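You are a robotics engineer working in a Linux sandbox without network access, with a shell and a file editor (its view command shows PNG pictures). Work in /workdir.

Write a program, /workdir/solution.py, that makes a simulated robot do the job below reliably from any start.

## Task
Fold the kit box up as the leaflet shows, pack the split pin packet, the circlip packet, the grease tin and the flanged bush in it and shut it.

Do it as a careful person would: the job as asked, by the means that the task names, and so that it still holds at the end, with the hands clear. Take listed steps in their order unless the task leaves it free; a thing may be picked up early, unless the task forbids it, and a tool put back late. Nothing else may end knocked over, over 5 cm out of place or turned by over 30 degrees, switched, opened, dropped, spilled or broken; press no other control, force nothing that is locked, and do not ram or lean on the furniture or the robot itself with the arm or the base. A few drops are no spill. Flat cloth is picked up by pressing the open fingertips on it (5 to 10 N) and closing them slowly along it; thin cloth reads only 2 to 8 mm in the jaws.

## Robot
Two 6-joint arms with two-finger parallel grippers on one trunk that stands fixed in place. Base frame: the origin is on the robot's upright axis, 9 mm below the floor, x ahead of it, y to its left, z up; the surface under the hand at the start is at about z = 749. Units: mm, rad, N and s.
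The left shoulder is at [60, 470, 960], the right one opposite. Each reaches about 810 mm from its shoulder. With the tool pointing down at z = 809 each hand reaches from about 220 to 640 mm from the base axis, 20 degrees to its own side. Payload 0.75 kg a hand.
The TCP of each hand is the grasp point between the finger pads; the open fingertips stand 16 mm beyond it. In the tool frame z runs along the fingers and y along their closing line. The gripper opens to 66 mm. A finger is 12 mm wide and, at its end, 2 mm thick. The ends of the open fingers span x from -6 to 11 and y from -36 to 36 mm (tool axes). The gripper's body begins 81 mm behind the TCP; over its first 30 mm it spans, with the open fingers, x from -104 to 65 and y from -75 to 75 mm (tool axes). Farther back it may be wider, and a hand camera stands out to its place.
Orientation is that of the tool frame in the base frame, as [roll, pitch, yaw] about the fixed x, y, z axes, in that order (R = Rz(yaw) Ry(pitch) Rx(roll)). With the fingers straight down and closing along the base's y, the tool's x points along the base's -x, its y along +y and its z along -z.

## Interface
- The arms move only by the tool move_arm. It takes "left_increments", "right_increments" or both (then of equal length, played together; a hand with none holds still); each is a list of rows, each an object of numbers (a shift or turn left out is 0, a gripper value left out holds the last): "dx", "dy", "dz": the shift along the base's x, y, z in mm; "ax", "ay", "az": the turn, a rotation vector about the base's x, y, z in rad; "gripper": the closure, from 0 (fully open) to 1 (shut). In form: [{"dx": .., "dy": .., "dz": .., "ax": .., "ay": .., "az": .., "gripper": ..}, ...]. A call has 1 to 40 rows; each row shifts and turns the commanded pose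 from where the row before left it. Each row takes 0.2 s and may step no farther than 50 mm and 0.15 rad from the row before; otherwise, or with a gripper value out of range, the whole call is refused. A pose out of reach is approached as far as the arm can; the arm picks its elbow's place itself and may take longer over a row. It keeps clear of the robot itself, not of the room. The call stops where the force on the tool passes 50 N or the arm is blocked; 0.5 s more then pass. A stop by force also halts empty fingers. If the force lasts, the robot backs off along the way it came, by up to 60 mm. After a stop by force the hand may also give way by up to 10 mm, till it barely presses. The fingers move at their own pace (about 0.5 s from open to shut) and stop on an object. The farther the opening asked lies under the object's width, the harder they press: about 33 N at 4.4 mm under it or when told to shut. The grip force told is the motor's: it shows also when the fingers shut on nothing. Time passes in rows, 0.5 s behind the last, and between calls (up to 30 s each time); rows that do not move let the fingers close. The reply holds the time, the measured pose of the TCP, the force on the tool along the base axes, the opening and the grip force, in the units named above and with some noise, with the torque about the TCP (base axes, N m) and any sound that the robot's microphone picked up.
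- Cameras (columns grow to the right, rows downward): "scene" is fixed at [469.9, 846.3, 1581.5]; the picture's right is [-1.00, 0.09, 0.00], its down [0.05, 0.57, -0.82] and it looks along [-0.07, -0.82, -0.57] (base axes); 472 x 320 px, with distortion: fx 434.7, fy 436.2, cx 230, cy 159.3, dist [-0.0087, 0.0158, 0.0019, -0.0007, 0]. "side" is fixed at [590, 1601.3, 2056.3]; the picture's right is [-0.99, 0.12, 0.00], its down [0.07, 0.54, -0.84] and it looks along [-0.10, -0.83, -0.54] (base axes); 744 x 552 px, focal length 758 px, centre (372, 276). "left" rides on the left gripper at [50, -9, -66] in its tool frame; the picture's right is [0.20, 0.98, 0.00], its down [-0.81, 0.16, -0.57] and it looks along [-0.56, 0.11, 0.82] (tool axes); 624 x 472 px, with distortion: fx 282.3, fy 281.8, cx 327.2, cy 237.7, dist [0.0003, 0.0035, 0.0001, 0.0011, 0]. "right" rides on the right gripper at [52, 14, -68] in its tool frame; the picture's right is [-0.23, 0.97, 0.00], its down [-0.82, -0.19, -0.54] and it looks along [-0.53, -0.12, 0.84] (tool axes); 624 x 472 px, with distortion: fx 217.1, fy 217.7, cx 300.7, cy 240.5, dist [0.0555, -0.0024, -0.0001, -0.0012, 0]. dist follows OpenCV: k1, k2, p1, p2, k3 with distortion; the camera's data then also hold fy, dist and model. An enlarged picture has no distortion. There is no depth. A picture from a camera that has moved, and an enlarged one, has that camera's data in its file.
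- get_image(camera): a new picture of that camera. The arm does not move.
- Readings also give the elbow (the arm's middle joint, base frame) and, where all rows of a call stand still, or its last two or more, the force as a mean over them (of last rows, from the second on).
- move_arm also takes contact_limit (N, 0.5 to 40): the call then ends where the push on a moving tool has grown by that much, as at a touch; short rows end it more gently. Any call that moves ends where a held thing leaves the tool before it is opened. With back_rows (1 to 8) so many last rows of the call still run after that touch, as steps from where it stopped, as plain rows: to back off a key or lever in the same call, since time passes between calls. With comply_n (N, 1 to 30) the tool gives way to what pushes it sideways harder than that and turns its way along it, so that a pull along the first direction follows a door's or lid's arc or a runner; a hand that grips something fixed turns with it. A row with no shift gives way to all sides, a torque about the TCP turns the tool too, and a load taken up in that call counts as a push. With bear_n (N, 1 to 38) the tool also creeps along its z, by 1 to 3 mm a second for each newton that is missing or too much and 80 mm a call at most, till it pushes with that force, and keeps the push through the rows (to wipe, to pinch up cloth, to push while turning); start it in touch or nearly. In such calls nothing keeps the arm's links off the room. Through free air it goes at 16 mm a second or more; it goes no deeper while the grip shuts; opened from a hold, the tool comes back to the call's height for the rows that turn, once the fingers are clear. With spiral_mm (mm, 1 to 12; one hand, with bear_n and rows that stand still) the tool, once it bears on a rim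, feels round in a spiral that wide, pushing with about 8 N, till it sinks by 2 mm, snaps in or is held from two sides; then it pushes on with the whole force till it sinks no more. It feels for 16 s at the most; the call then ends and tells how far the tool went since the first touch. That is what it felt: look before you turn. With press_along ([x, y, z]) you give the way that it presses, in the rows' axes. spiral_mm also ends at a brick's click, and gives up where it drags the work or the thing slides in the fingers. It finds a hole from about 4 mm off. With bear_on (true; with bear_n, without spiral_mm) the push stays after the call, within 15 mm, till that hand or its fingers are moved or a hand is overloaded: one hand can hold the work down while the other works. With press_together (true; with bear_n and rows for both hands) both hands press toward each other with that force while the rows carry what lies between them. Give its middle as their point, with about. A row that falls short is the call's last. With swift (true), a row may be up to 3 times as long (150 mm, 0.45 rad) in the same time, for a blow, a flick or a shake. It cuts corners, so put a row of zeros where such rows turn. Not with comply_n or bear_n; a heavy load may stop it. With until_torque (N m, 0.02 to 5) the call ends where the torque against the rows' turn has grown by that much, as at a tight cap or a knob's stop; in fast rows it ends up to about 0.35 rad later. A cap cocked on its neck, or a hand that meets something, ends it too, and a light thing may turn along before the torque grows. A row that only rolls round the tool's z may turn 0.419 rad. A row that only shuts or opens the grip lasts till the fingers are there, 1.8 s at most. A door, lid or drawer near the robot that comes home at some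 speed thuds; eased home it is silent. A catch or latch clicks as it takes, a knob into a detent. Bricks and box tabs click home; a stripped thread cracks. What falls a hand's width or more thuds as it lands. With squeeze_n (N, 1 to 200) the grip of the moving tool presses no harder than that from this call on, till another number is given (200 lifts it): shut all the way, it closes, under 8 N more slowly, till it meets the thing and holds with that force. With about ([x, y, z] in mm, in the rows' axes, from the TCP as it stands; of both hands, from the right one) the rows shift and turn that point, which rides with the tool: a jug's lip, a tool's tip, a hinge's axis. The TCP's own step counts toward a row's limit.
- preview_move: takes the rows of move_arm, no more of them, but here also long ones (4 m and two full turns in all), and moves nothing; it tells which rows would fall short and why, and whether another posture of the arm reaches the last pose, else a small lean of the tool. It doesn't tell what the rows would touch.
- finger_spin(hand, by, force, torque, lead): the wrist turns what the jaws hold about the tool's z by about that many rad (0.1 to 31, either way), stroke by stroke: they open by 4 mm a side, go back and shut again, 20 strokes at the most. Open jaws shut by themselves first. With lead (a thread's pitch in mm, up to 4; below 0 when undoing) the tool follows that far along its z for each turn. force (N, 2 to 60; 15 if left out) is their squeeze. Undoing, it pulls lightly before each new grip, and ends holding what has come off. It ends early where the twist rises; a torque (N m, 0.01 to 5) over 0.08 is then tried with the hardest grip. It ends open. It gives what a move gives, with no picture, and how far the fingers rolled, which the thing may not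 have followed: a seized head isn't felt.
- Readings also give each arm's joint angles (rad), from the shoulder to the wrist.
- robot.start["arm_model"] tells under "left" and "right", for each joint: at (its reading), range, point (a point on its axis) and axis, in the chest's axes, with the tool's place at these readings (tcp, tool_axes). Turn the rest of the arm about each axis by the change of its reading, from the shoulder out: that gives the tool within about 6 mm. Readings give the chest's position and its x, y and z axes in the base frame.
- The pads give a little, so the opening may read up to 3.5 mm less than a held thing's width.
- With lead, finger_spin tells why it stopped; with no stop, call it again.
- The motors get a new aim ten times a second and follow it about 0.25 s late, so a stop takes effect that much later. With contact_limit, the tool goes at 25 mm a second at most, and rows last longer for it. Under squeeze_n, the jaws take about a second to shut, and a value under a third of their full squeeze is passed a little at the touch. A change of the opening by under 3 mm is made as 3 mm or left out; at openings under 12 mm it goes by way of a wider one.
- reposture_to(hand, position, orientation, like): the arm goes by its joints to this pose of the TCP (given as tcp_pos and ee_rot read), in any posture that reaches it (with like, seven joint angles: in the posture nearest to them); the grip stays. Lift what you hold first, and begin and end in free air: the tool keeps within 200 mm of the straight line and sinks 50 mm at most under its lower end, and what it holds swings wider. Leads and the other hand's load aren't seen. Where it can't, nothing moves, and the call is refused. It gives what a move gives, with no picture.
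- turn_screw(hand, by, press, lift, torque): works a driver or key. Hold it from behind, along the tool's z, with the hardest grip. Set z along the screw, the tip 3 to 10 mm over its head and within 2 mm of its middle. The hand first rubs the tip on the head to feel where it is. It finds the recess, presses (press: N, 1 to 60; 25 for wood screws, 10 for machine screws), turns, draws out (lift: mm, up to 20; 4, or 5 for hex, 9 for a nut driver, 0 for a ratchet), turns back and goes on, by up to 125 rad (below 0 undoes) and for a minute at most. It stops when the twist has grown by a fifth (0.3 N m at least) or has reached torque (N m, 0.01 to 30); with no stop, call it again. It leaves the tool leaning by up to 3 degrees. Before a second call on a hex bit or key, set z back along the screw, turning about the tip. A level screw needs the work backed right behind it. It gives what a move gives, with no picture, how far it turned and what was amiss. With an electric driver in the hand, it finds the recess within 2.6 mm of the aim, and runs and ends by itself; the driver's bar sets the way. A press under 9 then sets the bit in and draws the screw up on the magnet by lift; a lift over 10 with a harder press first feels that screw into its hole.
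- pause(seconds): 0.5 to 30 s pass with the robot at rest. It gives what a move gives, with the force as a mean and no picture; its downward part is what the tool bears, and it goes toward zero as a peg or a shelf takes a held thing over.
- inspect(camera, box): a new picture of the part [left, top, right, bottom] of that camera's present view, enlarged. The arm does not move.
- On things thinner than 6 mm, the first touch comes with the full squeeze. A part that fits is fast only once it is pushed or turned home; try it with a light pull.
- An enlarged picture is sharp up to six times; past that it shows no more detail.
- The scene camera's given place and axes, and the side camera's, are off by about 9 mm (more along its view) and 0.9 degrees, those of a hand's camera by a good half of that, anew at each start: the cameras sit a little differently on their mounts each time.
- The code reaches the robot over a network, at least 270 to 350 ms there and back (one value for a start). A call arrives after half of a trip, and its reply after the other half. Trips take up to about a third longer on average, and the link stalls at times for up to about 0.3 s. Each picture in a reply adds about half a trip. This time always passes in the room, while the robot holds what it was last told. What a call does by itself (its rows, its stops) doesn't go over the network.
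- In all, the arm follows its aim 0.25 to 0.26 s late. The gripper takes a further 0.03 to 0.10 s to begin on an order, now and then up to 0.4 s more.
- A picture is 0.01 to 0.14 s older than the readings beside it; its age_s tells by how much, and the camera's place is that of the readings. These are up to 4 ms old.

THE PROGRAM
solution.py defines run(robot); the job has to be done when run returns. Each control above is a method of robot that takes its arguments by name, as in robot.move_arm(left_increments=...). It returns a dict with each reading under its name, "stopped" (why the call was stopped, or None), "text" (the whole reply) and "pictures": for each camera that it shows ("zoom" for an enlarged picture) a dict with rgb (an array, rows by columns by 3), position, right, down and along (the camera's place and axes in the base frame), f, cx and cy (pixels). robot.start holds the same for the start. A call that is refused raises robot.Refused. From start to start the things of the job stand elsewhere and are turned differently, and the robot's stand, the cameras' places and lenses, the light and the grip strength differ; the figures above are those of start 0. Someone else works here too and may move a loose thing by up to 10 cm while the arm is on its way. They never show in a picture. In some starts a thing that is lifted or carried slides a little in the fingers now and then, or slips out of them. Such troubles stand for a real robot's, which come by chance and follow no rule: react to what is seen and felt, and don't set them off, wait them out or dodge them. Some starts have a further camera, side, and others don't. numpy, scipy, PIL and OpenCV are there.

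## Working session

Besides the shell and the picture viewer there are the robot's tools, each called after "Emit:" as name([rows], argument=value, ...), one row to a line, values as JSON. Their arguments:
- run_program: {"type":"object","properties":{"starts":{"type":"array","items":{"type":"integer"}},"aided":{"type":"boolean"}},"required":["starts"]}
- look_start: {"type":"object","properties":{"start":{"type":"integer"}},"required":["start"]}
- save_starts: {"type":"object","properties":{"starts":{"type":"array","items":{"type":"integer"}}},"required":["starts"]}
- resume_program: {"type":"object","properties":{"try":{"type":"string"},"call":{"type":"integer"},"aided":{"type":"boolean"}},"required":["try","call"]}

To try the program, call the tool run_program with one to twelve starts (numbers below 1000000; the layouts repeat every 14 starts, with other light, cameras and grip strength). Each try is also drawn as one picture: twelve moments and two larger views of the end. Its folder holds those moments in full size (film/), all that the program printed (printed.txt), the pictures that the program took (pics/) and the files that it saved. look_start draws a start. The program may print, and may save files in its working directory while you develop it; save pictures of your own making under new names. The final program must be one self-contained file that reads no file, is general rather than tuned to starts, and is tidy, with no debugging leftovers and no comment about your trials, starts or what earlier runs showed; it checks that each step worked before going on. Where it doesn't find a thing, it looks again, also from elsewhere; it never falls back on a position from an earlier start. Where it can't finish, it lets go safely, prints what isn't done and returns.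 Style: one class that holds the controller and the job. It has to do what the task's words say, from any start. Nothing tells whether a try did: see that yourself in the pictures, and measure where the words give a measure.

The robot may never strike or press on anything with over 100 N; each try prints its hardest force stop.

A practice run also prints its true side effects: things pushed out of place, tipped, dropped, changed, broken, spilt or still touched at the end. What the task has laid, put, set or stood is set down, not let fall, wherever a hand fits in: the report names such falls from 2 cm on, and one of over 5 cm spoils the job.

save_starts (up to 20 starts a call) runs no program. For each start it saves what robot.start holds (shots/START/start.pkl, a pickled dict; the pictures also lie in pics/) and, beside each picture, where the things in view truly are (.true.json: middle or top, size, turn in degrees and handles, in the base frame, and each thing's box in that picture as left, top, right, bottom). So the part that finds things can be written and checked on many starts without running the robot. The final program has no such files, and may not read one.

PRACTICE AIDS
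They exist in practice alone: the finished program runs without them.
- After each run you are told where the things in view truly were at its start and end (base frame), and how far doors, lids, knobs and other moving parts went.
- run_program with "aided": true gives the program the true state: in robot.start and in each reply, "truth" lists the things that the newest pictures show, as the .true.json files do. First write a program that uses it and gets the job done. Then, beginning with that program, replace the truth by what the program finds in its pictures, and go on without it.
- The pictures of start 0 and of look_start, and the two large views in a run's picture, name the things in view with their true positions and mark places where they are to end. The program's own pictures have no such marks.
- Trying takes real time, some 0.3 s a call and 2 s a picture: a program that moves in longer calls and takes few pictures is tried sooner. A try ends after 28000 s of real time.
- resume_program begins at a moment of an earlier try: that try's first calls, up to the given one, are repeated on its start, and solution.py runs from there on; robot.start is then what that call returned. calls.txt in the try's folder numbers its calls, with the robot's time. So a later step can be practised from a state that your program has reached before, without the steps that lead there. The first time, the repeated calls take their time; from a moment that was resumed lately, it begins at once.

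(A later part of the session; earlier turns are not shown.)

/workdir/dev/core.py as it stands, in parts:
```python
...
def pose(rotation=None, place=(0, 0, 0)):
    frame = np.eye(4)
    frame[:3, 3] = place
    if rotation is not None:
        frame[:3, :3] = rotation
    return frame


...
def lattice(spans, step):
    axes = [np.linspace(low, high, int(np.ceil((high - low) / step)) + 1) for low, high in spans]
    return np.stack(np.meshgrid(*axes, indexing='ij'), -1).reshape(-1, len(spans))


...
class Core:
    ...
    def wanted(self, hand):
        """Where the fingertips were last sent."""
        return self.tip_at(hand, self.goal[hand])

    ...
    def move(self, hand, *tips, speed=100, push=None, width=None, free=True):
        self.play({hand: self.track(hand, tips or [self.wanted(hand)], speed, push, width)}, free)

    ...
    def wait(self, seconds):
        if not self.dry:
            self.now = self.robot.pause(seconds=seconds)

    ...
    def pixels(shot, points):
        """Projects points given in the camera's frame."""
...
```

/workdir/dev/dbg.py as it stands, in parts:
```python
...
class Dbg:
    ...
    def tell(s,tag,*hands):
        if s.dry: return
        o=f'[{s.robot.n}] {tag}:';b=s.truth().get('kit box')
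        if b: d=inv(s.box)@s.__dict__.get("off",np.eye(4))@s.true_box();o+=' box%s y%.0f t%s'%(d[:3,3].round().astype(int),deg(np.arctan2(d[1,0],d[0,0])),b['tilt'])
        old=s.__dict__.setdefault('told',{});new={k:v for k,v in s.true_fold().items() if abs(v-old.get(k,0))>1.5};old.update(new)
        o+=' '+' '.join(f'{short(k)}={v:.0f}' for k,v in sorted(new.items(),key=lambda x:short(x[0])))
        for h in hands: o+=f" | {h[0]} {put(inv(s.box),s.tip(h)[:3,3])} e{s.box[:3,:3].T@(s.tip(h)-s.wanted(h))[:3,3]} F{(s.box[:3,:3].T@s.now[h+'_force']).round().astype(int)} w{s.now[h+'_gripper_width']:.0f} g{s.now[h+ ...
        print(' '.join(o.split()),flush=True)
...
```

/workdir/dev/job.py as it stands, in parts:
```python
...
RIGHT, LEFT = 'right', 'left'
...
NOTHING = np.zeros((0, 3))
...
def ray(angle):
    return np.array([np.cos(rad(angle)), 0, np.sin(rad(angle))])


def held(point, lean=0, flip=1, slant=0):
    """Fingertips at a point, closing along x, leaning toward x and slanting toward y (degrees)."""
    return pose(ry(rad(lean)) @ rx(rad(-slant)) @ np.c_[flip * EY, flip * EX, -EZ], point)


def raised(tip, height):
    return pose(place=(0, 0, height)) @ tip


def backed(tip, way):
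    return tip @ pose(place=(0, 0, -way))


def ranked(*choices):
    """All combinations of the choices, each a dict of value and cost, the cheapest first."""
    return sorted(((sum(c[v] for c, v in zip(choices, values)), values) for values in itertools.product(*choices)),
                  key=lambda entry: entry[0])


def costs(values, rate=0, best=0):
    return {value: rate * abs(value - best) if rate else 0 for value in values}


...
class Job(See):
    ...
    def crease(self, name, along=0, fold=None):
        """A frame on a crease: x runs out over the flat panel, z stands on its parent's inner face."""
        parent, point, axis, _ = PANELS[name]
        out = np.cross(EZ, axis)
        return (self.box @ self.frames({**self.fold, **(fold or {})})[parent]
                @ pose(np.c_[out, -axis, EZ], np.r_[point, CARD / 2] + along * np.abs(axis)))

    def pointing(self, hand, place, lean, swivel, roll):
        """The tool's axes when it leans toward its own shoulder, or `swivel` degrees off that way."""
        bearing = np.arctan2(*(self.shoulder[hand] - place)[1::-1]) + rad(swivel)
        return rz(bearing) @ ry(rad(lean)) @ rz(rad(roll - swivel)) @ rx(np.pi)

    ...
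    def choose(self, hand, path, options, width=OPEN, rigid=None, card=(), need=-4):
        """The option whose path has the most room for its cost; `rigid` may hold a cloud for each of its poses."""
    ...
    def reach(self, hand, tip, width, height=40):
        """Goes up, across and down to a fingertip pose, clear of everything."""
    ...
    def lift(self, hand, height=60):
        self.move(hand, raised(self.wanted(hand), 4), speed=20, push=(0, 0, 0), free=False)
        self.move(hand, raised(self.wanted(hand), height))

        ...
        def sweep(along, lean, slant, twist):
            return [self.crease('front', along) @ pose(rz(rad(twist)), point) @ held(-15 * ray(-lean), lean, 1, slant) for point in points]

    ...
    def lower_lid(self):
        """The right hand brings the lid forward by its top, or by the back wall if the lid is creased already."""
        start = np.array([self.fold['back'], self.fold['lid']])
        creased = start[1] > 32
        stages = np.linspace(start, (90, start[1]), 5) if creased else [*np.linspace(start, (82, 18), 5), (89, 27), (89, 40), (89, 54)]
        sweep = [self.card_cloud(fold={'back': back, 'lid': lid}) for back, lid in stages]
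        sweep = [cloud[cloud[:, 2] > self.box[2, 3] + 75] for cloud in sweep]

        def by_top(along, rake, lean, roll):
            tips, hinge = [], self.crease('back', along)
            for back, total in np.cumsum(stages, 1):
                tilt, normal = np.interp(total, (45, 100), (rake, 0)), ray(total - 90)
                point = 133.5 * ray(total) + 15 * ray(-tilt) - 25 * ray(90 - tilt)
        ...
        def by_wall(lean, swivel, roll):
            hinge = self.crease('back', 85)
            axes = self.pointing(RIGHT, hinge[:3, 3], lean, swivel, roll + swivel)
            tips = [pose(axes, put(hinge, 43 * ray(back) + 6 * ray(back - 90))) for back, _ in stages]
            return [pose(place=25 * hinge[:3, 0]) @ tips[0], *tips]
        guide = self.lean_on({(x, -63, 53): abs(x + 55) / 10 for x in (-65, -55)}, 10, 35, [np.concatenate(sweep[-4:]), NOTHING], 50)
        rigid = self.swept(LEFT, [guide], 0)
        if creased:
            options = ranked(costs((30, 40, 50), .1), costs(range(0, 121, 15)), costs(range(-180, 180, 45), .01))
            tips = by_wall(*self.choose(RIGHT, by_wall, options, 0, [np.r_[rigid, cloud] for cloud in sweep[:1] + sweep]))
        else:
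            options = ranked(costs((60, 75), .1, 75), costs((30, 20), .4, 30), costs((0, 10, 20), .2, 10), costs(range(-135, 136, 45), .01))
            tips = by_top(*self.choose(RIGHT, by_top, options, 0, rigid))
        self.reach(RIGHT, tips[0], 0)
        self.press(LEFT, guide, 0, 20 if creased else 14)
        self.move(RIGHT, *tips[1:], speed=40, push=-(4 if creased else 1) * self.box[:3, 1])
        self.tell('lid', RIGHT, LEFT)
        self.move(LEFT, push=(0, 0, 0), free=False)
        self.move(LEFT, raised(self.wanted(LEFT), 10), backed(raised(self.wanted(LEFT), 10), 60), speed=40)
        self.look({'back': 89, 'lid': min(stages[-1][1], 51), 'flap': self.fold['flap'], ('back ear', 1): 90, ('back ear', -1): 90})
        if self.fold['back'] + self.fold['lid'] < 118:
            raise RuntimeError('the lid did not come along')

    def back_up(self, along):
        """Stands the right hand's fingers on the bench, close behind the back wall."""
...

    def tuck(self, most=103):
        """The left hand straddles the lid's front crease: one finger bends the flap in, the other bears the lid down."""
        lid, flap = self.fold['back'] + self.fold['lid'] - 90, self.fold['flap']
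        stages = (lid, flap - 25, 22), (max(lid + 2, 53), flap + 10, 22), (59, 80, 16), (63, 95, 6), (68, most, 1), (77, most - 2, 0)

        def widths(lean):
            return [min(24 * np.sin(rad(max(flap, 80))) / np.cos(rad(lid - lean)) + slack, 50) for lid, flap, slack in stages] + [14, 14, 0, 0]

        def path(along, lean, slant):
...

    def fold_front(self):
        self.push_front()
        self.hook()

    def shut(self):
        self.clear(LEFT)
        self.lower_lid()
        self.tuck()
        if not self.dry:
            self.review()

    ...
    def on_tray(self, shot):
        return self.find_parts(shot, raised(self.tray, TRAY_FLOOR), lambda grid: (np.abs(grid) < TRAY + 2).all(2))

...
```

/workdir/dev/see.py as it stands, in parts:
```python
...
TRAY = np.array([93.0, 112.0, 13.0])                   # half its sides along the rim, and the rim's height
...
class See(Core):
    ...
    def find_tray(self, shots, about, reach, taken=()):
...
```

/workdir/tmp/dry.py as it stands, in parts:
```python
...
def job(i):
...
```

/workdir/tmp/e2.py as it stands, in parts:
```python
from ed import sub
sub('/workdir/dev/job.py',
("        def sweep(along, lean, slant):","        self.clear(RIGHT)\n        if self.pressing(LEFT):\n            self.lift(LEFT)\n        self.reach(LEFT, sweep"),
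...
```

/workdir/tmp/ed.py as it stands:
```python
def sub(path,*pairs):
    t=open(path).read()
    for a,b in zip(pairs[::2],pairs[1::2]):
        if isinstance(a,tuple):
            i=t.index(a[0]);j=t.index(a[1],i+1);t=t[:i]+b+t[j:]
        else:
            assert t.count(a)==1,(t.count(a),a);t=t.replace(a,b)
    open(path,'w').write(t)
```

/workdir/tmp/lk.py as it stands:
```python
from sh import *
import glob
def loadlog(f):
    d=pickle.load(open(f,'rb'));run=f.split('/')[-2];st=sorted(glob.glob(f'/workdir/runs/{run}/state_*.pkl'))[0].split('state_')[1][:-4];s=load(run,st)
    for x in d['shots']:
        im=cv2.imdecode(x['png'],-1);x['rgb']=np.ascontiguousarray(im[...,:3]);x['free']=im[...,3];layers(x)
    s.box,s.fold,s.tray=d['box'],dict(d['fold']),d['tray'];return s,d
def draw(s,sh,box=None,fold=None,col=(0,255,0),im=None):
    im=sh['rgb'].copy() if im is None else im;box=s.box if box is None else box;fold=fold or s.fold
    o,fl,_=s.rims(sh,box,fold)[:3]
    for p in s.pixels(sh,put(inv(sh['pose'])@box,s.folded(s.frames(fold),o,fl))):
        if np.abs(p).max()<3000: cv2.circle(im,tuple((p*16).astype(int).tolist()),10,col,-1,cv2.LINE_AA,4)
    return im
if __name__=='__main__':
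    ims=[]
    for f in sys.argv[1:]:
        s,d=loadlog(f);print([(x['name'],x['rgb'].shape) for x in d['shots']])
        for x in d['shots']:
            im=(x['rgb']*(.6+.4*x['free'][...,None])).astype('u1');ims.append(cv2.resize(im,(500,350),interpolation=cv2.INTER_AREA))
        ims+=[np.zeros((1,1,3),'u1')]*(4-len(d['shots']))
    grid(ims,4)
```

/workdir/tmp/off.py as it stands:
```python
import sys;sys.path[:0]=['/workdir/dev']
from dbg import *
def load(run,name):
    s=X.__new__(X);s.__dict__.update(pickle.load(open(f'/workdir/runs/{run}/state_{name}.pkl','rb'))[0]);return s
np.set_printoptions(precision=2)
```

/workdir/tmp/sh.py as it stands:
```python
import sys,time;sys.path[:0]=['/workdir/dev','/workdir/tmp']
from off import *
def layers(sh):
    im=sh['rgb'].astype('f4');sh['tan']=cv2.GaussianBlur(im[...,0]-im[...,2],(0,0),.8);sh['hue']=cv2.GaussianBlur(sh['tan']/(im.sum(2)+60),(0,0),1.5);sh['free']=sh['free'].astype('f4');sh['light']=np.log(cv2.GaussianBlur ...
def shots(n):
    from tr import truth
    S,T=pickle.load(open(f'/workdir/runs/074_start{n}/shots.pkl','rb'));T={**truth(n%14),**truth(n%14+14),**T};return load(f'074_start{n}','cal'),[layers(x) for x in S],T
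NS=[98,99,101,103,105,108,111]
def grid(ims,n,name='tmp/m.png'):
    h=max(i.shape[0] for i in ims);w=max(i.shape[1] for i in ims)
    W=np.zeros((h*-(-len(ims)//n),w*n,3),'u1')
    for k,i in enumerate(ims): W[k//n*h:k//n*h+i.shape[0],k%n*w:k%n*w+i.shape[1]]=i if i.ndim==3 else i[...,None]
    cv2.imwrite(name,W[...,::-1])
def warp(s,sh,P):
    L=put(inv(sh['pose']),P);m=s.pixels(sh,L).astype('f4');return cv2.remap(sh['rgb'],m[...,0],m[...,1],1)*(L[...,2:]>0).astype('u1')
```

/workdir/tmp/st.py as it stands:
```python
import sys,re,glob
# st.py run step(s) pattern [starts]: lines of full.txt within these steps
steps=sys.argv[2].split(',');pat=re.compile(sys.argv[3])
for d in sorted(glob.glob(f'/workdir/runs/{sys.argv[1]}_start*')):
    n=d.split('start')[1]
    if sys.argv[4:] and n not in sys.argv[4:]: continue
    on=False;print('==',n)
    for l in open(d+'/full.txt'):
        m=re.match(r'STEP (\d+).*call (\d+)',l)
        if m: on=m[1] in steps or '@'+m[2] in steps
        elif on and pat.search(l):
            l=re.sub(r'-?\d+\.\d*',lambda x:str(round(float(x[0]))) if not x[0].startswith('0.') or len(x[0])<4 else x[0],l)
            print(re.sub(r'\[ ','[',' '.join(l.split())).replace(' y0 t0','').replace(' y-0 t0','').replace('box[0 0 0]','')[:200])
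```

Emit:
resume_program(try="078_start147", call=596, aided=true)

```text
start 147: the program ran to its end; ended at 1949 s after 290 calls; force stops 1, the hardest at 61 N; side effects: none; picture: runs/079_start147/film.png
truly, at the start (base frame, mm): kit box middle [355.0, -266.0, 735.0], turned -106.0 degrees; split pin packet middle [442.0, 47.0, 747.0], turned -49.0 degrees; kit box inside top [356.0, -266.0, 736.0], turned -106.0 degrees; circlip packet middle [422.0, -54.0, 746.0], turned -52.0 degrees; grease tin middle [349.0, 63.0, 746.0], turned 75.0 degrees; flanged bush middle [318.0, -21.0, 747.0], turned -143.0 degrees; service kit tray middle [393.0, 4.0, 740.0], turned -103.0 degrees; kit box left front ear middle [295.0, -118.0, 735.0], turned to -0.0 degrees (shut 90.0, open 0.0); kit box left side middle [389.0, -144.0, 735.0], turned to 0.0 degrees (shut 90.0, open 0.0); kit box back wall middle [447.0, -292.0, 735.0], turned to -0.0 degrees (shut 90.0, open 0.0); kit box left back ear middle [481.0, -170.0, 735.0], turned to 0.0 degrees (shut 90.0, open 0.0); kit box right back ear middle [413.0, -413.0, 735.0], turned to 0.0 degrees (shut 90.0, open 0.0); kit box right side middle [320.0, -387.0, 735.0], turned to 0.0 degrees (shut 90.0, open 0.0); kit box lid middle [535.0, -317.0, 735.0], turned to 0.0 degrees (shut 90.0, open 0.0); kit box right lid wing middle [506.0, -429.0, 735.0], turned to 0.0 degrees (shut 90.0, open 0.0); kit box front wall middle [262.0, -239.0, 735.0], turned to -0.0 degrees (shut 90.0, open 0.0)
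truly, at the end (base frame, mm): kit box middle [340.0, -232.0, 735.0], turned -133.0 degrees; split pin packet middle [367.0, -157.0, 746.0], turned -43.0 degrees; kit box inside top [341.0, -233.0, 736.0], turned -133.0 degrees; circlip packet middle [287.0, -242.0, 745.0], turned 143.0 degrees; grease tin middle [356.0, -206.0, 745.0], turned -54.0 degrees; flanged bush middle [311.0, -205.0, 746.0], turned 153.0 degrees; kit box lid flap middle [383.0, -272.0, 897.0], turned to 99.0 degrees (shut 90.0, open 0.0); kit box lid middle [406.0, -293.0, 839.0], turned to 49.4 degrees (shut 90.0, open 0.0); kit box left lid wing middle [456.0, -213.0, 838.0], turned to 102.6 degrees (shut 90.0, open 0.0); kit box right lid wing middle [328.0, -348.0, 838.0], turned to 102.2 degrees (shut 90.0, open 0.0); kit box back wall middle [404.0, -291.0, 754.0], turned to 51.3 degrees (shut 90.0, open 0.0); kit box wall top middle [290.0, -185.0, 784.0], turned to 90.4 degrees (shut 90.0, open 0.0); kit box left back ear middle [441.0, -225.0, 759.0], turned to 88.3 degrees (shut 90.0, open 0.0); kit box right back ear middle [340.0, -332.0, 759.0], turned to 88.3 degrees (shut 90.0, open 0.0); kit box left side middle [409.0, -158.0, 760.0], turned to 91.5 degrees (shut 90.0, open 0.0); kit box right side middle [271.0, -305.0, 760.0], turned to 91.5 degrees (shut 90.0, open 0.0)
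truly, parts that move: kit box left front ear turns from 90 (shut) to 0 (open) degrees: -0 at the start, -3 to 136.2 on the way, 89.6 at the end; kit box left side turns from 90 (shut) to 0 (open) degrees: 0 at the start, 0 to 136.6 on the way, 91.5 at the end; kit box back wall turns from 90 (shut) to 0 (open) degrees: -0 at the start, -1.5 to 90.5 on the way, 51.3 at the end; kit box left back ear turns from 90 (shut) to 0 (open) degrees: 0 at the start, -3.1 to 137.6 on the way, 88.3 at the end; kit box right back ear turns from 90 (shut) to 0 (open) degrees: 0 at the start, -3.8 to 137 on the way, 88.3 at the end; kit box right side turns from 90 (shut) to 0 (open) degrees: 0 at the start, 0 to 137.1 on the way, 91.5 at the end; kit box lid turns from 90 (shut) to 0 (open) degrees: 0 at the start, -1.3 to 90.7 on the way, 49.4 at the end; kit box right lid wing turns from 90 (shut) to 0 (open) degrees: 0 at the start, 0 to 172 on the way, 102.2 at the end
shut the lid: a move was stopped in row 18 (right hand): the force on the tool passed its limit at 61 N
shut the lid: the right hand has no hold
shut the lid: the lid did not come along
FAILED shut the lid
```

```bash
cd /workdir; ls -d runs/079*; python tmp/st.py 079 15 . | cut -c1-190 | head -50
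```

```text
runs/079_start147
== 147
move to [338 -236] -130 [-99, (2, 10)]
choose r (('side', -1), -40, 1, 0) 18
[601] carried: box[-21 34 0] y-8 t0 | r [-128 9 29] e[0 -2 0] F[5 -2 0] w2 g18
[606] look 0.66: box[0 -1 0]
choose l ((-65, -63, 53), 60, 20, 90) platform 9
choose r (75, 30, 10, 0) 18
[615] lid: box[0 -1 0] lid=51 | r [74 -10 119 ] e[-1 0 1] F[-1 2 2] w0 g0 | l [-64 -55 51] e[0 -2 -2] F[0 -2 14] w0 g6
[621] look 0.53: box[1 0 0]
choose l (-60, 40, 10) limits 14
[628] tuck: box[1 0 0] Rbe=90 flap=57 lid=54 | l [-59 -42 135] e[1 -1 -1] F[0 1 3] w46 g0
choose r (1,) 18
[634] stop: box[1 0 0] Lbe=90 back=90 | r [-58 80 0] e[2 0 0] F[6 -2 22] w65 g0 | l [-60 -41 135] e[0 -1 -1] F[0 1 2] w46 g0
MARK stop 634
[635] tuck: box[1 0 0] flap=77 lid=59 | l [-59 -43 115] e[1 -1 -2] F[2 -1 3] w40 g0
[636] tuck: box[1 0 0] flap=94 lid=62 | l [-60 -43 102] e[0 1 0 ] F[2 -5 3] w32 g1
[637] tuck: box[1 0 0] flap=108 lid=64 | l [-64 -42 91] e[-4 4 3] F[3 -5 4] w27 g3
[638] tuck: box[1 0 0] flap=105 lid=77 | l [-65 -47 67] e[-5 2 -2] F[1 -7 4] w28 g3
[640] tuck: box[-4 -9 0] y2 t0 flap=125 lid=85 | l [-68 -59 56] e[-8 1 -6] F[2 7 -1] w16 g10
[641] tuck: box[-3 -10 0] y2 t0 back=88 flap=118 lid=76 | l [-66 -60 79] e[-6 3 0] F[1 5 -2] w15 g7
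[642] tuck: box[3 0 0] y2 t0 back=86 flap=146 lid=79 | l [-60 -46 79 ] e[0 0 5] F[-5 -15 7] w8 g30
[643] tuck: box[4 2 0] y2 t0 Lw=101 flap=134 lid=91 | l [-59 -51 52] e[1 -5 -2] F[-7 -20 11] w11 g30
[659] look 0.35 BAD flap 14/100 BAD lid 88/53:  y-1 t0 Lbe=86 Rw=100 flap=100 lid=53
choose r (0, 0) 18
[670] review BAD flap 31/100 BAD lid 89/53 BAD Rbe 75/86 BAD back 23/50: box[1 0 0] Rbe=86 back=50
shut the lid: the left hand has no room {'wrist': 4, 'platform': 62, 'limits': 37, 'thing': 9}
[679] look 0.34 BAD flap 29/100 BAD lid 88/53 BAD back 23/50 BAD Rbe 76/86: 
choose r (0, 0) 18
[692] review BAD flap 43/100 BAD lid 93/53 BAD Rbe 77/86 BAD back 18/50: box[1 0 0]
move to [326 -236] -135 [3, (1, 5), (1, 6)]
choose r (('side', -1), -40, 1, 30) thing 15
[698] carried: box[5 14 0] y-4 t0 | r [-100 -17 30] e[0 -2 0] F[3 1 0] w2 g19
[703] look 0.37 BAD flap 43/100 BAD lid 93/53: 
choose l ((-65, -63, 53), 60, 20, 90) thing 6
choose r (40, 105, 0) 18
[714] lid: box[0 -2 0] y-1 t0 Rbe=90 back=90 inner=89 top=90 | r [84 74 45] e[-2 -3 1] F[-1 5 -1] w0 g5 | l [-65 -54 51 ] e[-1 -1 -3] F[-2 -3 22] w0 g10
[720] look 0.51 BAD flap 49/100:  back=74
choose l (-60, 40, 0) limits 13
[726] tuck:  Rbe=88 | l [-62 -39 131 ] e[-2 -1 -7] F[2 7 0] w46 g0
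choose r (1,) 18
[731] stop: box[0 -17 0] Lbe=88 back=65 lid=59 | r [-58 84 0] e[2 3 0] F[3 1 20] w64 g0 | l [-61 -39 131] e[-1 -1 -6] F[3 6 -1] w46 g0
MARK stop 731
[732] tuck: box[0 -21 0] flap=108 | l [-62 -42 114] e[-2 0 -3] F[1 0 2] w43 g0
[733] tuck: box[0 -21 0] flap=103 | l [-72 -39 100] e[-12 4 -2] F[1 0 2] w33 g0
[734] tuck: box[0 -21 0] flap=100 | l [-77 -38 87 ] e[-17 7 -1] F[0 0 2] w27 g0
[735] tuck: box[0 -21 0] | l [-76 -43 66] e[-16 5 -2] F[0 1 1] w30 g0
[737] tuck: box[1 -21 0] | l [-64 -64 50] e[-4 -4 -12] F[3 7 -2] w14 g0
[738] tuck: box[1 -21 0] | l [-60 -64 76] e[0 -2 -2] F[2 4 -3] w14 g0
[739] tuck: box[1 -21 0] | l [-60 -47 72] e[0 -2 -2] F[-2 -5 1] w0 g22
[740] tuck: box[1 -21 0] | l [-62 -50 42] e[-2 -5 -11] F[-1 -4 1] w0 g23
```

```bash
cd /workdir; python - <<'E'
import sys;sys.path.insert(0,'tmp')
from ed import sub
sub('dev/job.py',
"or by the back wall if the lid is creased already.","or from its hinge up if it is creased already.",
"stages = np.linspace(start, (90, start[1]), 5) if creased else [*np.linspace(start, (82, 18), 5), (89, 27), (89, 40), (89, 54)]",
"stages = [*np.linspace(start, (90, 54), 5), (89, 54)] if creased else [*np.linspace(start, (82, 18), 5), (89, 27), (89, 40), (89, 54)]",
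"creased = start[1] > 32","creased = start[1] > 28",
"hinge = self.crease('back', 85)","hinge = self.crease('back', 70)",
"tips = [pose(axes, put(hinge, 43 * ray(back) + 6 * ray(back - 90))) for back, _ in stages]",
"""tips = [pose(axes, put(hinge, 49.2 * ray(back) + radius * ray(total) + 4 * ray(total - 90)))
                    for (back, total), radius in zip(np.cumsum(stages, 1), [20] * 5 + [100])]""",
"push=-(4 if creased else 1) * self.box[:3, 1])","push=np.outer([3] * 5 + [1] if creased else 1, -self.box[:3, 1]))",
("    def tuck(self","    def fold_front(self):"),
'''    def tuck(self, most=102):
        """The left hand straddles the lid's front crease: one finger bends the flap in, the other bears the lid down."""
        lid, flap = self.fold['back'] + self.fold['lid'] - 90, self.fold['flap']
        stages = (lid, flap - 25, 22), (max(lid + 2, 53), flap + 10, 22), (59, 80, 16), (63, 94, 7), (68, most, 3), (78, most - 2, 2)

        def widths(lean):
            return [min(24 * np.sin(rad(max(flap, 80))) / np.cos(rad(lid - lean)) + slack, 50) for lid, flap, slack in stages]

        def path(along, lean, slant):
            points = [49.2 * EZ + 133.5 * ray(90 + lid) + 22 * ray(90 + lid + flap) for lid, flap, _ in stages]
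            return [self.crease('back', along) @ held(point + width / 2 * ray(lean) + 5 * abs(np.sin(rad(slant))) * ray(90 + lean), -lean, -1, slant)
                    for point, width in zip(points, widths(lean))]

        def go(stage, inward, down):
            self.move(LEFT, self.wanted(LEFT), path(*way)[stage], speed=20, width=(self.width[LEFT], widths(way[1])[stage]),
                      push=inward * self.box[:3, 1] - down * EZ)
            self.tell('tuck', LEFT)
            return (self.tip(LEFT) - self.wanted(LEFT))[2, 3]
        way = self.choose(LEFT, path, ranked(costs((-60, -40), .05), costs(range(30, 56, 5), .2, 35), costs(range(-30, 31, 10), .15)), 40)
        self.squeeze = 200
        self.reach(LEFT, path(*way)[0], widths(way[1])[0], 15)
        go(1, 0, 1.5)
        self.move(RIGHT, pose(place=15 * self.box[:3, 1] + 25 * EZ) @ self.wanted(RIGHT), speed=30, push=(0, 0, 0), free=False)
        behind = self.back_up(way[0])
        for stage, inward, down in ((2, 3, 3), (3, 7, 3.5), (4, 8, 4)):
            go(stage, inward, down)
        for _ in range(4):
            if go(5, 6, 4) < 7:
                break
            go(4, 8, 4)
            self.box = self.box @ pose(place=1.5 * EY)
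            go(4, 8, 4)
        else:
            raise RuntimeError('the flap does not go in')
        self.move(LEFT, pose(place=-2 * self.box[:3, 1]) @ self.wanted(LEFT), speed=10, push=-3 * EZ)
        self.tell('eased', LEFT)
        self.move(RIGHT, behind, speed=20, push=(0, 0, 0), free=False)
        self.tell('left', LEFT)
        self.fold.update(back=88, lid=79, flap=95)

    def press_lid(self):
        """The right hand takes the lid over from the left and presses it level."""
        def path(spot, lean, roll):
            places = [put(self.box, (spot, -35, z)) for z in (85, 75, 53.5)]
            return [pose(self.pointing(RIGHT, place, lean, 0, roll), place) for place in places]
        options = ranked(costs((40, 70), .03), costs((0, 10, 20, 30), .2), costs(range(-135, 136, 45), .01))
        tips = path(*self.choose(RIGHT, path, options, 0))
        self.reach(RIGHT, tips[0], 0)
        self.move(RIGHT, tips[1], speed=15, push=-2 * EZ)
        self.tell('over', RIGHT, LEFT)
        self.move(LEFT, raised(self.wanted(LEFT), 3), speed=10, width=self.width[LEFT] + 10, push=(0, 0, 0), free=False)
        self.move(LEFT, backed(self.wanted(LEFT), 70), speed=40)
        self.tell('gone', RIGHT)
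        self.move(RIGHT, tips[2], speed=20, push=-3 * EZ)
        self.tell('shut', RIGHT)
        self.move(RIGHT, push=-np.clip(3 + 2 * (self.tip(RIGHT) - tips[2])[2, 3], 3, 12) * EZ)
        self.wait(8)
        self.tell('shut', RIGHT)
        self.lift(RIGHT, 120)
        self.fold.update(back=89, lid=91, flap=86)

''',
"""        self.tuck()
        if not self.dry:""","""        self.tuck()
        self.press_lid()
        if not self.dry:""")
E
cd tmp; (FROM=15 timeout 280 python dry.py 2>&1 | tail -14 | cut -d: -f2 | tr '\n' ';');  (BACK=50 LID=42 FROM=15 timeout 280 python dry.py 1 7 10 13 2>&1 | tail -14)
```

```text
 ->(374,-164,-135)[1]!2 sl17 1s; sl11 0s; sl14 0s; ->(350,-152,-125)[1] sl11 1s; ->(350,-152,-125)[1] sl12 1s; ->(374,-80,-135)[1] sl16 1s; sl12 0s; ->(350,-236,-125)[1] sl11 1s; sl15 0s; sl7 0s; ->(374,-224,-120)[1] sl13 1s; ->(362,-212,-120)[1] sl12 1s; ->(350,-128,-125)[1] sl6 1s; ->(326,-236,-140)[1] sl12 1s;1 (300,-205,-140): sl-3 9s
7 (355,-266,-106): ->(338,-224,-150)[18] sl-2 10s
10 (372,-288,-97): ->(362,-224,-135)[19] sl-3 10s
13 (362,-285,-101): ->(314,-236,-145)[18] sl-3 10s
```

```bash
cd /workdir; python - <<'E'
import sys;sys.path.insert(0,'tmp')
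from ed import sub
sub('dev/job.py',"for cloud in sweep[:1] + sweep]","for cloud in (sweep[0], *sweep[:-1], NOTHING)]")
E
cat tmp/ev.py | head -30; ls runs/07[5-8]*/log_*_{scan,near,laid,full}.pkl 2>/dev/null | sed 's/.*_//' | sort | uniq -c
```

```text
import os;os.environ['OMP_NUM_THREADS']=os.environ['OPENBLAS_NUM_THREADS']='1'
from lk import *
from multiprocessing import Pool
cv2.setNumThreads(1)
def prep(f):
    s,d=loadlog(f)
    if os.environ.get('NOSIDE'): d['shots']=[x for x in d['shots'] if x['name']!='side']
    for x in d['shots']:
        if x['name'] not in HANDS and '/075' in f:
            L=put(inv(x['pose']),PLATFORM);L[:,2]=np.maximum(L[:,2],3);cv2.fillConvexPoly(x['free'],cv2.convexHull(np.clip(s.pixels(x,L),-2e4,2e4).astype('i4')),0)
    return s,d
def one(f):
    s,d=prep(f);t=time.time();g=dict(s.fold);share,doubt=s.fit(d['shots'],list(d['expect']));t=time.time()-t
    e=None if d['B'] is None else s.apart(d['B'],s.box)
    return f,share,e,{k:(s.fold[k],v,g[k],k in d['expect'],doubt[k]) for k,v in d['F'].items()},t
if __name__=='__main__':
    fs=sys.argv[1:];LIM=float(os.environ.get('LIM',6))
    with Pool(2) as p: R=p.map(one,fs,1)
    n=0
    for f,share,e,F,t in R:
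        bad=[f"{short(k)}{'*'*c} {a:.0f}/{v:.0f}(g{g:.0f})" for k,(a,v,g,c,db) in F.items() if abs(a-v)>LIM];n+=len(bad)
        if bad or (e or 0)>3: print(f.split('start')[1].replace('/log_',' ')[:-9],'%.2f'%share,'e%.0f'%(e or 0),*bad)
    print('bad',n,'of',sum(len(r[3]) for r in R),'time %.1f'%np.mean([r[4] for r in R]),'share',np.percentile([r[1] for r in R],[5,50]).round(2),'pose',np.percentile([r[2] for r in R if r[2]],[50,90]))
      5 full.pkl
     30 laid.pkl
     30 near.pkl
     16 scan.pkl
```

Emit:
resume_program(try="078_start147", call=596, aided=true)

```text
start 147: the program ran to its end; ended at 1513 s after 83 calls; force stops 0; side effects: none; picture: runs/080_start147/film.png
truly, at the start (base frame, mm): kit box middle [355.0, -266.0, 735.0], turned -106.0 degrees; split pin packet middle [442.0, 47.0, 747.0], turned -49.0 degrees; kit box inside top [356.0, -266.0, 736.0], turned -106.0 degrees; circlip packet middle [422.0, -54.0, 746.0], turned -52.0 degrees; grease tin middle [349.0, 63.0, 746.0], turned 75.0 degrees; flanged bush middle [318.0, -21.0, 747.0], turned -143.0 degrees; service kit tray middle [393.0, 4.0, 740.0], turned -103.0 degrees; kit box left front ear middle [295.0, -118.0, 735.0], turned to -0.0 degrees (shut 90.0, open 0.0); kit box left side middle [389.0, -144.0, 735.0], turned to 0.0 degrees (shut 90.0, open 0.0); kit box back wall middle [447.0, -292.0, 735.0], turned to -0.0 degrees (shut 90.0, open 0.0); kit box left back ear middle [481.0, -170.0, 735.0], turned to 0.0 degrees (shut 90.0, open 0.0); kit box right back ear middle [413.0, -413.0, 735.0], turned to 0.0 degrees (shut 90.0, open 0.0); kit box right side middle [320.0, -387.0, 735.0], turned to 0.0 degrees (shut 90.0, open 0.0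); kit box lid middle [535.0, -317.0, 735.0], turned to 0.0 degrees (shut 90.0, open 0.0); kit box right lid wing middle [506.0, -429.0, 735.0], turned to 0.0 degrees (shut 90.0, open 0.0); kit box front wall middle [262.0, -239.0, 735.0], turned to -0.0 degrees (shut 90.0, open 0.0)
truly, at the end (base frame, mm): kit box middle [333.0, -230.0, 735.0], turned -130.0 degrees; split pin packet middle [370.0, -193.0, 746.0], turned -48.0 degrees; kit box inside top [335.0, -231.0, 736.0], turned -130.0 degrees; circlip packet middle [302.0, -276.0, 745.0], turned 145.0 degrees; grease tin middle [358.0, -250.0, 745.0], turned -77.0 degrees; flanged bush middle [319.0, -221.0, 746.0], turned 144.0 degrees; kit box right back ear middle [337.0, -331.0, 760.0], turned to 89.4 degrees (shut 90.0, open 0.0); kit box right lid wing middle [276.0, -304.0, 767.0], turned to 101.2 degrees (shut 90.0, open 0.0); kit box lid middle [339.0, -235.0, 785.0], turned to 91.7 degrees (shut 90.0, open 0.0); kit box back wall middle [389.0, -277.0, 760.0], turned to 87.4 degrees (shut 90.0, open 0.0); kit box right side middle [267.0, -308.0, 760.0], turned to 89.1 degrees (shut 90.0, open 0.0); kit box wall top middle [281.0, -186.0, 784.0], turned to 87.0 degrees (shut 90.0, open 0.0); kit box left back ear middle [434.0, -218.0, 760.0], turned to 89.4 degrees (shut 90.0, open 0.0); kit box lid flap middle [288.0, -191.0, 766.0], turned to 87.8 degrees (shut 90.0, open 0.0); kit box inner wall middle [284.0, -188.0, 760.0], turned to 92.2 degrees (shut 90.0, open 0.0); kit box front wall middle [279.0, -184.0, 760.0], turned to 89.4 degrees (shut 90.0, open 0.0)
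truly, parts that move: kit box left front ear turns from 90 (shut) to 0 (open) degrees: -0 at the start, -0 to 90.9 on the way, 89.6 at the end; kit box left side turns from 90 (shut) to 0 (open) degrees: 0 at the start, 0 to 89.1 on the way, 89.1 at the end; kit box back wall turns from 90 (shut) to 0 (open) degrees: -0 at the start, -0 to 90.5 on the way, 87.4 at the end; kit box left back ear turns from 90 (shut) to 0 (open) degrees: 0 at the start, 0 to 90 on the way, 89.4 at the end; kit box right back ear turns from 90 (shut) to 0 (open) degrees: 0 at the start, 0 to 90 on the way, 89.4 at the end; kit box right side turns from 90 (shut) to 0 (open) degrees: 0 at the start, 0 to 89.1 on the way, 89.1 at the end; kit box lid turns from 90 (shut) to 0 (open) degrees: 0 at the start, 0 to 91.7 on the way, 91.7 at the end; kit box right lid wing turns from 90 (shut) to 0 (open) degrees: 0 at the start, 0 to 102.4 on the way, 101.2 at the end
DONE {'Rbe': 89, 'Rw': 101, 'lid': 92, 'back': 87, 'Rs': 89, 'top': 87, 'Lbe': 89, 'flap': 88, 'inner': 92, 'front': 89}
```

```bash
cd /workdir; python tmp/st.py 080 15 . | cut -c1-190 | sed -n 7,34p
```

```text
choose r (75, 30, 10, 0) 18
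[616] lid: box[0 -1 0] lid=51 | r [73 -10 120 ] e[-2 0 2] F[-1 2 1] w0 g0 | l [-65 -54 52] e[-1 -1 -2] F[-1 -2 13] w0 g6
[622] look 0.54:  Rbe=90
choose l (-60, 40, 10) limits 15
[629] tuck:  flap=56 lid=53 | l [-60 -40 139 ] e[0 1 2] F[0 0 2] w46 g0
choose r (1,) 18
[635] stop:  Lbe=90 back=90 | r [-58 81 0] e[2 0 0] F[5 -1 26] w64 g0 | l [-60 -40 138] e[0 1 1] F[1 1 2] w46 g0
[636] tuck:  flap=78 lid=60 | l [-60 -43 115] e[0 -1 -2 ] F[-1 -5 3] w40 g0
[637] tuck:  flap=94 | l [-60 -42 106 ] e[0 2 4] F[3 -3 4] w35 g1
[638] tuck:  flap=105 lid=66 | l [-60 -42 92] e[0 3 3] F[2 -4 4] w29 g1
[639] tuck: box[-1 -1 0] flap=101 lid=78 | l [-62 -47 66] e[-2 1 -2 ] F[2 -4 2] w32 g1
[640] eased: box[-1 -1 0] flap=96 | l [-62 -50 63 ] e[-2 0 -4] F[2 6 1] w32 g0
[641] left: box[-1 -1 0] back=87 flap=93 lid=82 | l [-62 -50 63] e[-2 0 -4] F[3 6 -1] w32 g1
choose r (70, 0, -135) thing 16
[644] over: box[-1 -1 0] | r [71 -35 75] e[1 0 0] F[-1 0 2] w0 g24 | l [-62 -50 63] e[-2 0 -4] F[2 5 -2] w32 g0
[646] gone: box[-2 -4 0] y2 t0 | r [71 -35 75] e[1 0 0] F[0 1 2] w0 g23
[647] shut: box[-2 -4 0] y2 t0 flap=88 lid=92 | r [71 -37 54] e[1 -2 0] F[0 -1 4] w0 g23
[649] shut: box[-2 -4 0] y2 t0 | r [71 -37 53] e[1 -2 0] F[0 0 2] w0 g24
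[661] look 0.60: box[-1 -1 0]
choose r (0, 0) 18
[673] review BAD Rbe 96/89: box[0 -1 0]
MARK end 676
[679] look 0.64 BAD Rbe 96/89: box[0 -1 0]
DONE {'Rbe': 89, 'Rw': 101, 'lid': 92, 'back': 87, 'Rs': 89, 'top': 87, 'Lbe': 89, 'flap': 88, 'inner': 92, 'front': 89}
```

```bash
cd /workdir; sed -i "/self.tell('flat', RIGHT)/{n;d}" dev/job.py; grep -n -A2 "tell('flat'" dev/job.py; cat tmp/lk.py; cd tmp; cat > pe.py <<'E'
from lk import *
import glob
PN=('split pin packet','circlip packet','grease tin','flanged bush')
def run(f):
    s,d=loadlog(f);shot=d['shots'][0];s.tray=d['tray']
    if 'scan' in f:
        t=s.find_tray([shot],s.tray[:3,3],300);s.tray=s.tray if t is None else t
    P=s.on_tray(shot);o='';T={n:put(d['off'],t['centre']) for n,t in d['things'].items() if n in PN}
    T={n:c for n,c in T.items() if (np.abs(put(inv(s.tray),c))[:2]<TRAY[:2]).all()}
    for n,c in T.items():
        m=[p for p in P if norm(p['frame'][:2,3]-c[:2])<15]
        z=sorted(d['things'][n]['size'][:2])
        o+=f" {n[:4]}:"+(f"{norm(m[0]['frame'][:2,3]-c[:2]):.0f}/{m[0]['sides'][0]-z[0]:+.0f}{m[0]['sides'][1]-z[1]:+.0f}"+'!'*int(m[0]['round']!=(n in PN[2:]))+'?'*(not m[0]['whole']) if m else 'MISS')
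    o+=' extra'*sum(all(norm(p['frame'][:2,3]-c[:2])>=15 for c in T.values()) for p in P)
    return s,shot,o
if __name__=='__main__':
    for f in sorted(glob.glob(sys.argv[1])): print(f.split('start')[1][:-4].replace('/log',''),run(f)[2])
E
python pe.py '../runs/078*/log*scan.pkl'
```

```text
571:        self.tell('flat', RIGHT)
572-        self.move(RIGHT, *tips[::-1], speed=20, width=widths[::-1], push=-8 * EZ)
573-        self.lift(RIGHT, 70)
from sh import *
import glob
def loadlog(f):
    d=pickle.load(open(f,'rb'));run=f.split('/')[-2];st=sorted(glob.glob(f'/workdir/runs/{run}/state_*.pkl'))[0].split('state_')[1][:-4];s=load(run,st)
    for x in d['shots']:
        im=cv2.imdecode(x['png'],-1);x['rgb']=np.ascontiguousarray(im[...,:3]);x['free']=im[...,3];layers(x)
    s.box,s.fold,s.tray=d['box'],dict(d['fold']),d['tray'];return s,d
def draw(s,sh,box=None,fold=None,col=(0,255,0),im=None):
    im=sh['rgb'].copy() if im is None else im;box=s.box if box is None else box;fold=fold or s.fold
    o,fl,_=s.rims(sh,box,fold)[:3]
    for p in s.pixels(sh,put(inv(sh['pose'])@box,s.folded(s.frames(fold),o,fl))):
        if np.abs(p).max()<3000: cv2.circle(im,tuple((p*16).astype(int).tolist()),10,col,-1,cv2.LINE_AA,4)
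    return im
if __name__=='__main__':
    ims=[]
    for f in sys.argv[1:]:
        s,d=loadlog(f);print([(x['name'],x['rgb'].shape) for x in d['shots']])
        for x in d['shots']:
            im=(x['rgb']*(.6+.4*x['free'][...,None])).astype('u1');ims.append(cv2.resize(im,(500,350),interpolation=cv2.INTER_AREA))
        ims+=[np.zeros((1,1,3),'u1')]*(4-len(d['shots']))
    grid(ims,4)
141_0558_scan  spli:4/+3+4 circ:4/+3+5 grea:3/+1+3 flan:1/-2-1
143_0601_scan  spli:2/+1+2 circ:2/+2+2 grea:3/-0+1 flan:2/-1-1
146_0592_scan  spli:3/+0+1 circ:3/+2+2 grea:4/-0+1? flan:3/-4-2
147_0520_scan  spli:1/+2+2 circ:0/+3+3 grea:10/-19+1? flan:2/-5-3
149_0509_scan  spli:4/+2+1 circ:3/+5+2 grea:2/-2-1 flan:MISS
149_0584_scan  flan:MISS
149_0612_scan  flan:MISS
149_0637_scan  flan:MISS
149_0672_scan  flan:MISS
152_0515_scan  spli:2/-1+1 circ:1/+2+3 grea:3/-5-1 flan:MISS
152_0620_scan 
152_0649_scan 
152_0675_scan 
152_0705_scan 
153_0625_scan  spli:2/+4+4 circ:1/+2+3 grea:2/+1+2 flan:1/-2-1
```

```bash
cd /workdir/tmp; grep -n "def grid" -A8 sh.py; cat > pv.py <<'E'
from pe import *
ims=[]
for a in sys.argv[1:]:
    f=glob.glob('../runs/'+a.replace(':','*/log_*').replace('@','_start')+'*.pkl')[0];s,shot,o=run(f);print(o)
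    g=lattice([(-130,130)]*2+[(0,0)],2/3);n=int(len(g)**.5);g=g.reshape(n,n,3)
    sp=s.pixels(shot,put(inv(shot['pose'])@s.tray,g+8*EZ)).astype('f4')
    im=cv2.remap((shot['rgb']*(.6+.4*shot['free'][...,None])).astype('u1'),sp,None,cv2.INTER_CUBIC)
    m=cv2.resize(s.solid[110:371,110:371],(n,n),interpolation=0);cv2.drawContours(im,cv2.findContours(m,0,1)[0],-1,(255,0,255),1);ims.append(im)
grid(ims,3)
E
python pv.py 078@149:0509 078@152:0515 078@147:0520 078@141:0558 078@146:0592 078@152:0620
```

```text
9:def grid(ims,n,name='tmp/m.png'):
10-    h=max(i.shape[0] for i in ims);w=max(i.shape[1] for i in ims)
11-    W=np.zeros((h*-(-len(ims)//n),w*n,3),'u1')
12-    for k,i in enumerate(ims): W[k//n*h:k//n*h+i.shape[0],k%n*w:k%n*w+i.shape[1]]=i if i.ndim==3 else i[...,None]
13-    cv2.imwrite(name,W[...,::-1])
14-def warp(s,sh,P):
15-    L=put(inv(sh['pose']),P);m=s.pixels(sh,L).astype('f4');return cv2.remap(sh['rgb'],m[...,0],m[...,1],1)*(L[...,2:]>0).astype('u1')
 spli:4/+2+1 circ:3/+5+2 grea:2/-2-1 flan:MISS
 spli:2/-1+1 circ:1/+2+3 grea:3/-5-1 flan:MISS
 spli:1/+2+2 circ:0/+3+3 grea:10/-19+1? flan:2/-5-3
 spli:4/+3+4 circ:4/+3+5 grea:3/+1+3 flan:1/-2-1
 spli:3/+0+1 circ:3/+2+2 grea:4/-0+1? flan:3/-4-2
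```

View /workdir/tmp/m.png

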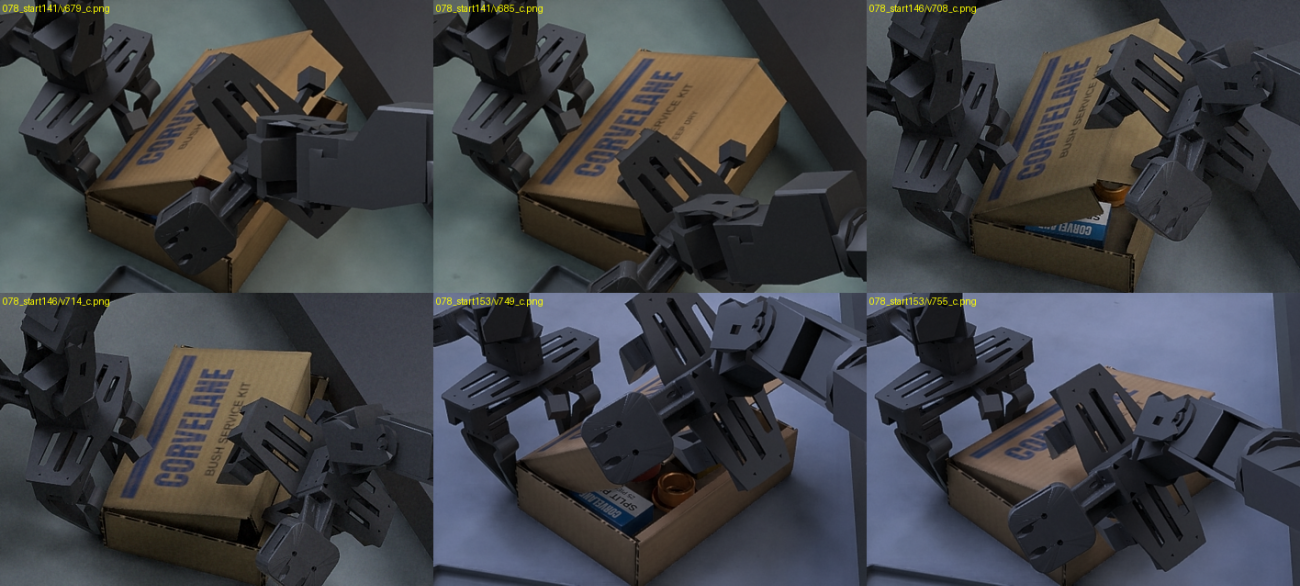

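```bash
cd /workdir/tmp; sed -i "s#name='tmp/m.png'#name='/workdir/tmp/m.png'#" sh.py; python pv.py 078@149:0509 078@152:0515 078@147:0520 078@141:0558 078@146:0592 078@152:0620 >/dev/null
```

```text
(no output)
```

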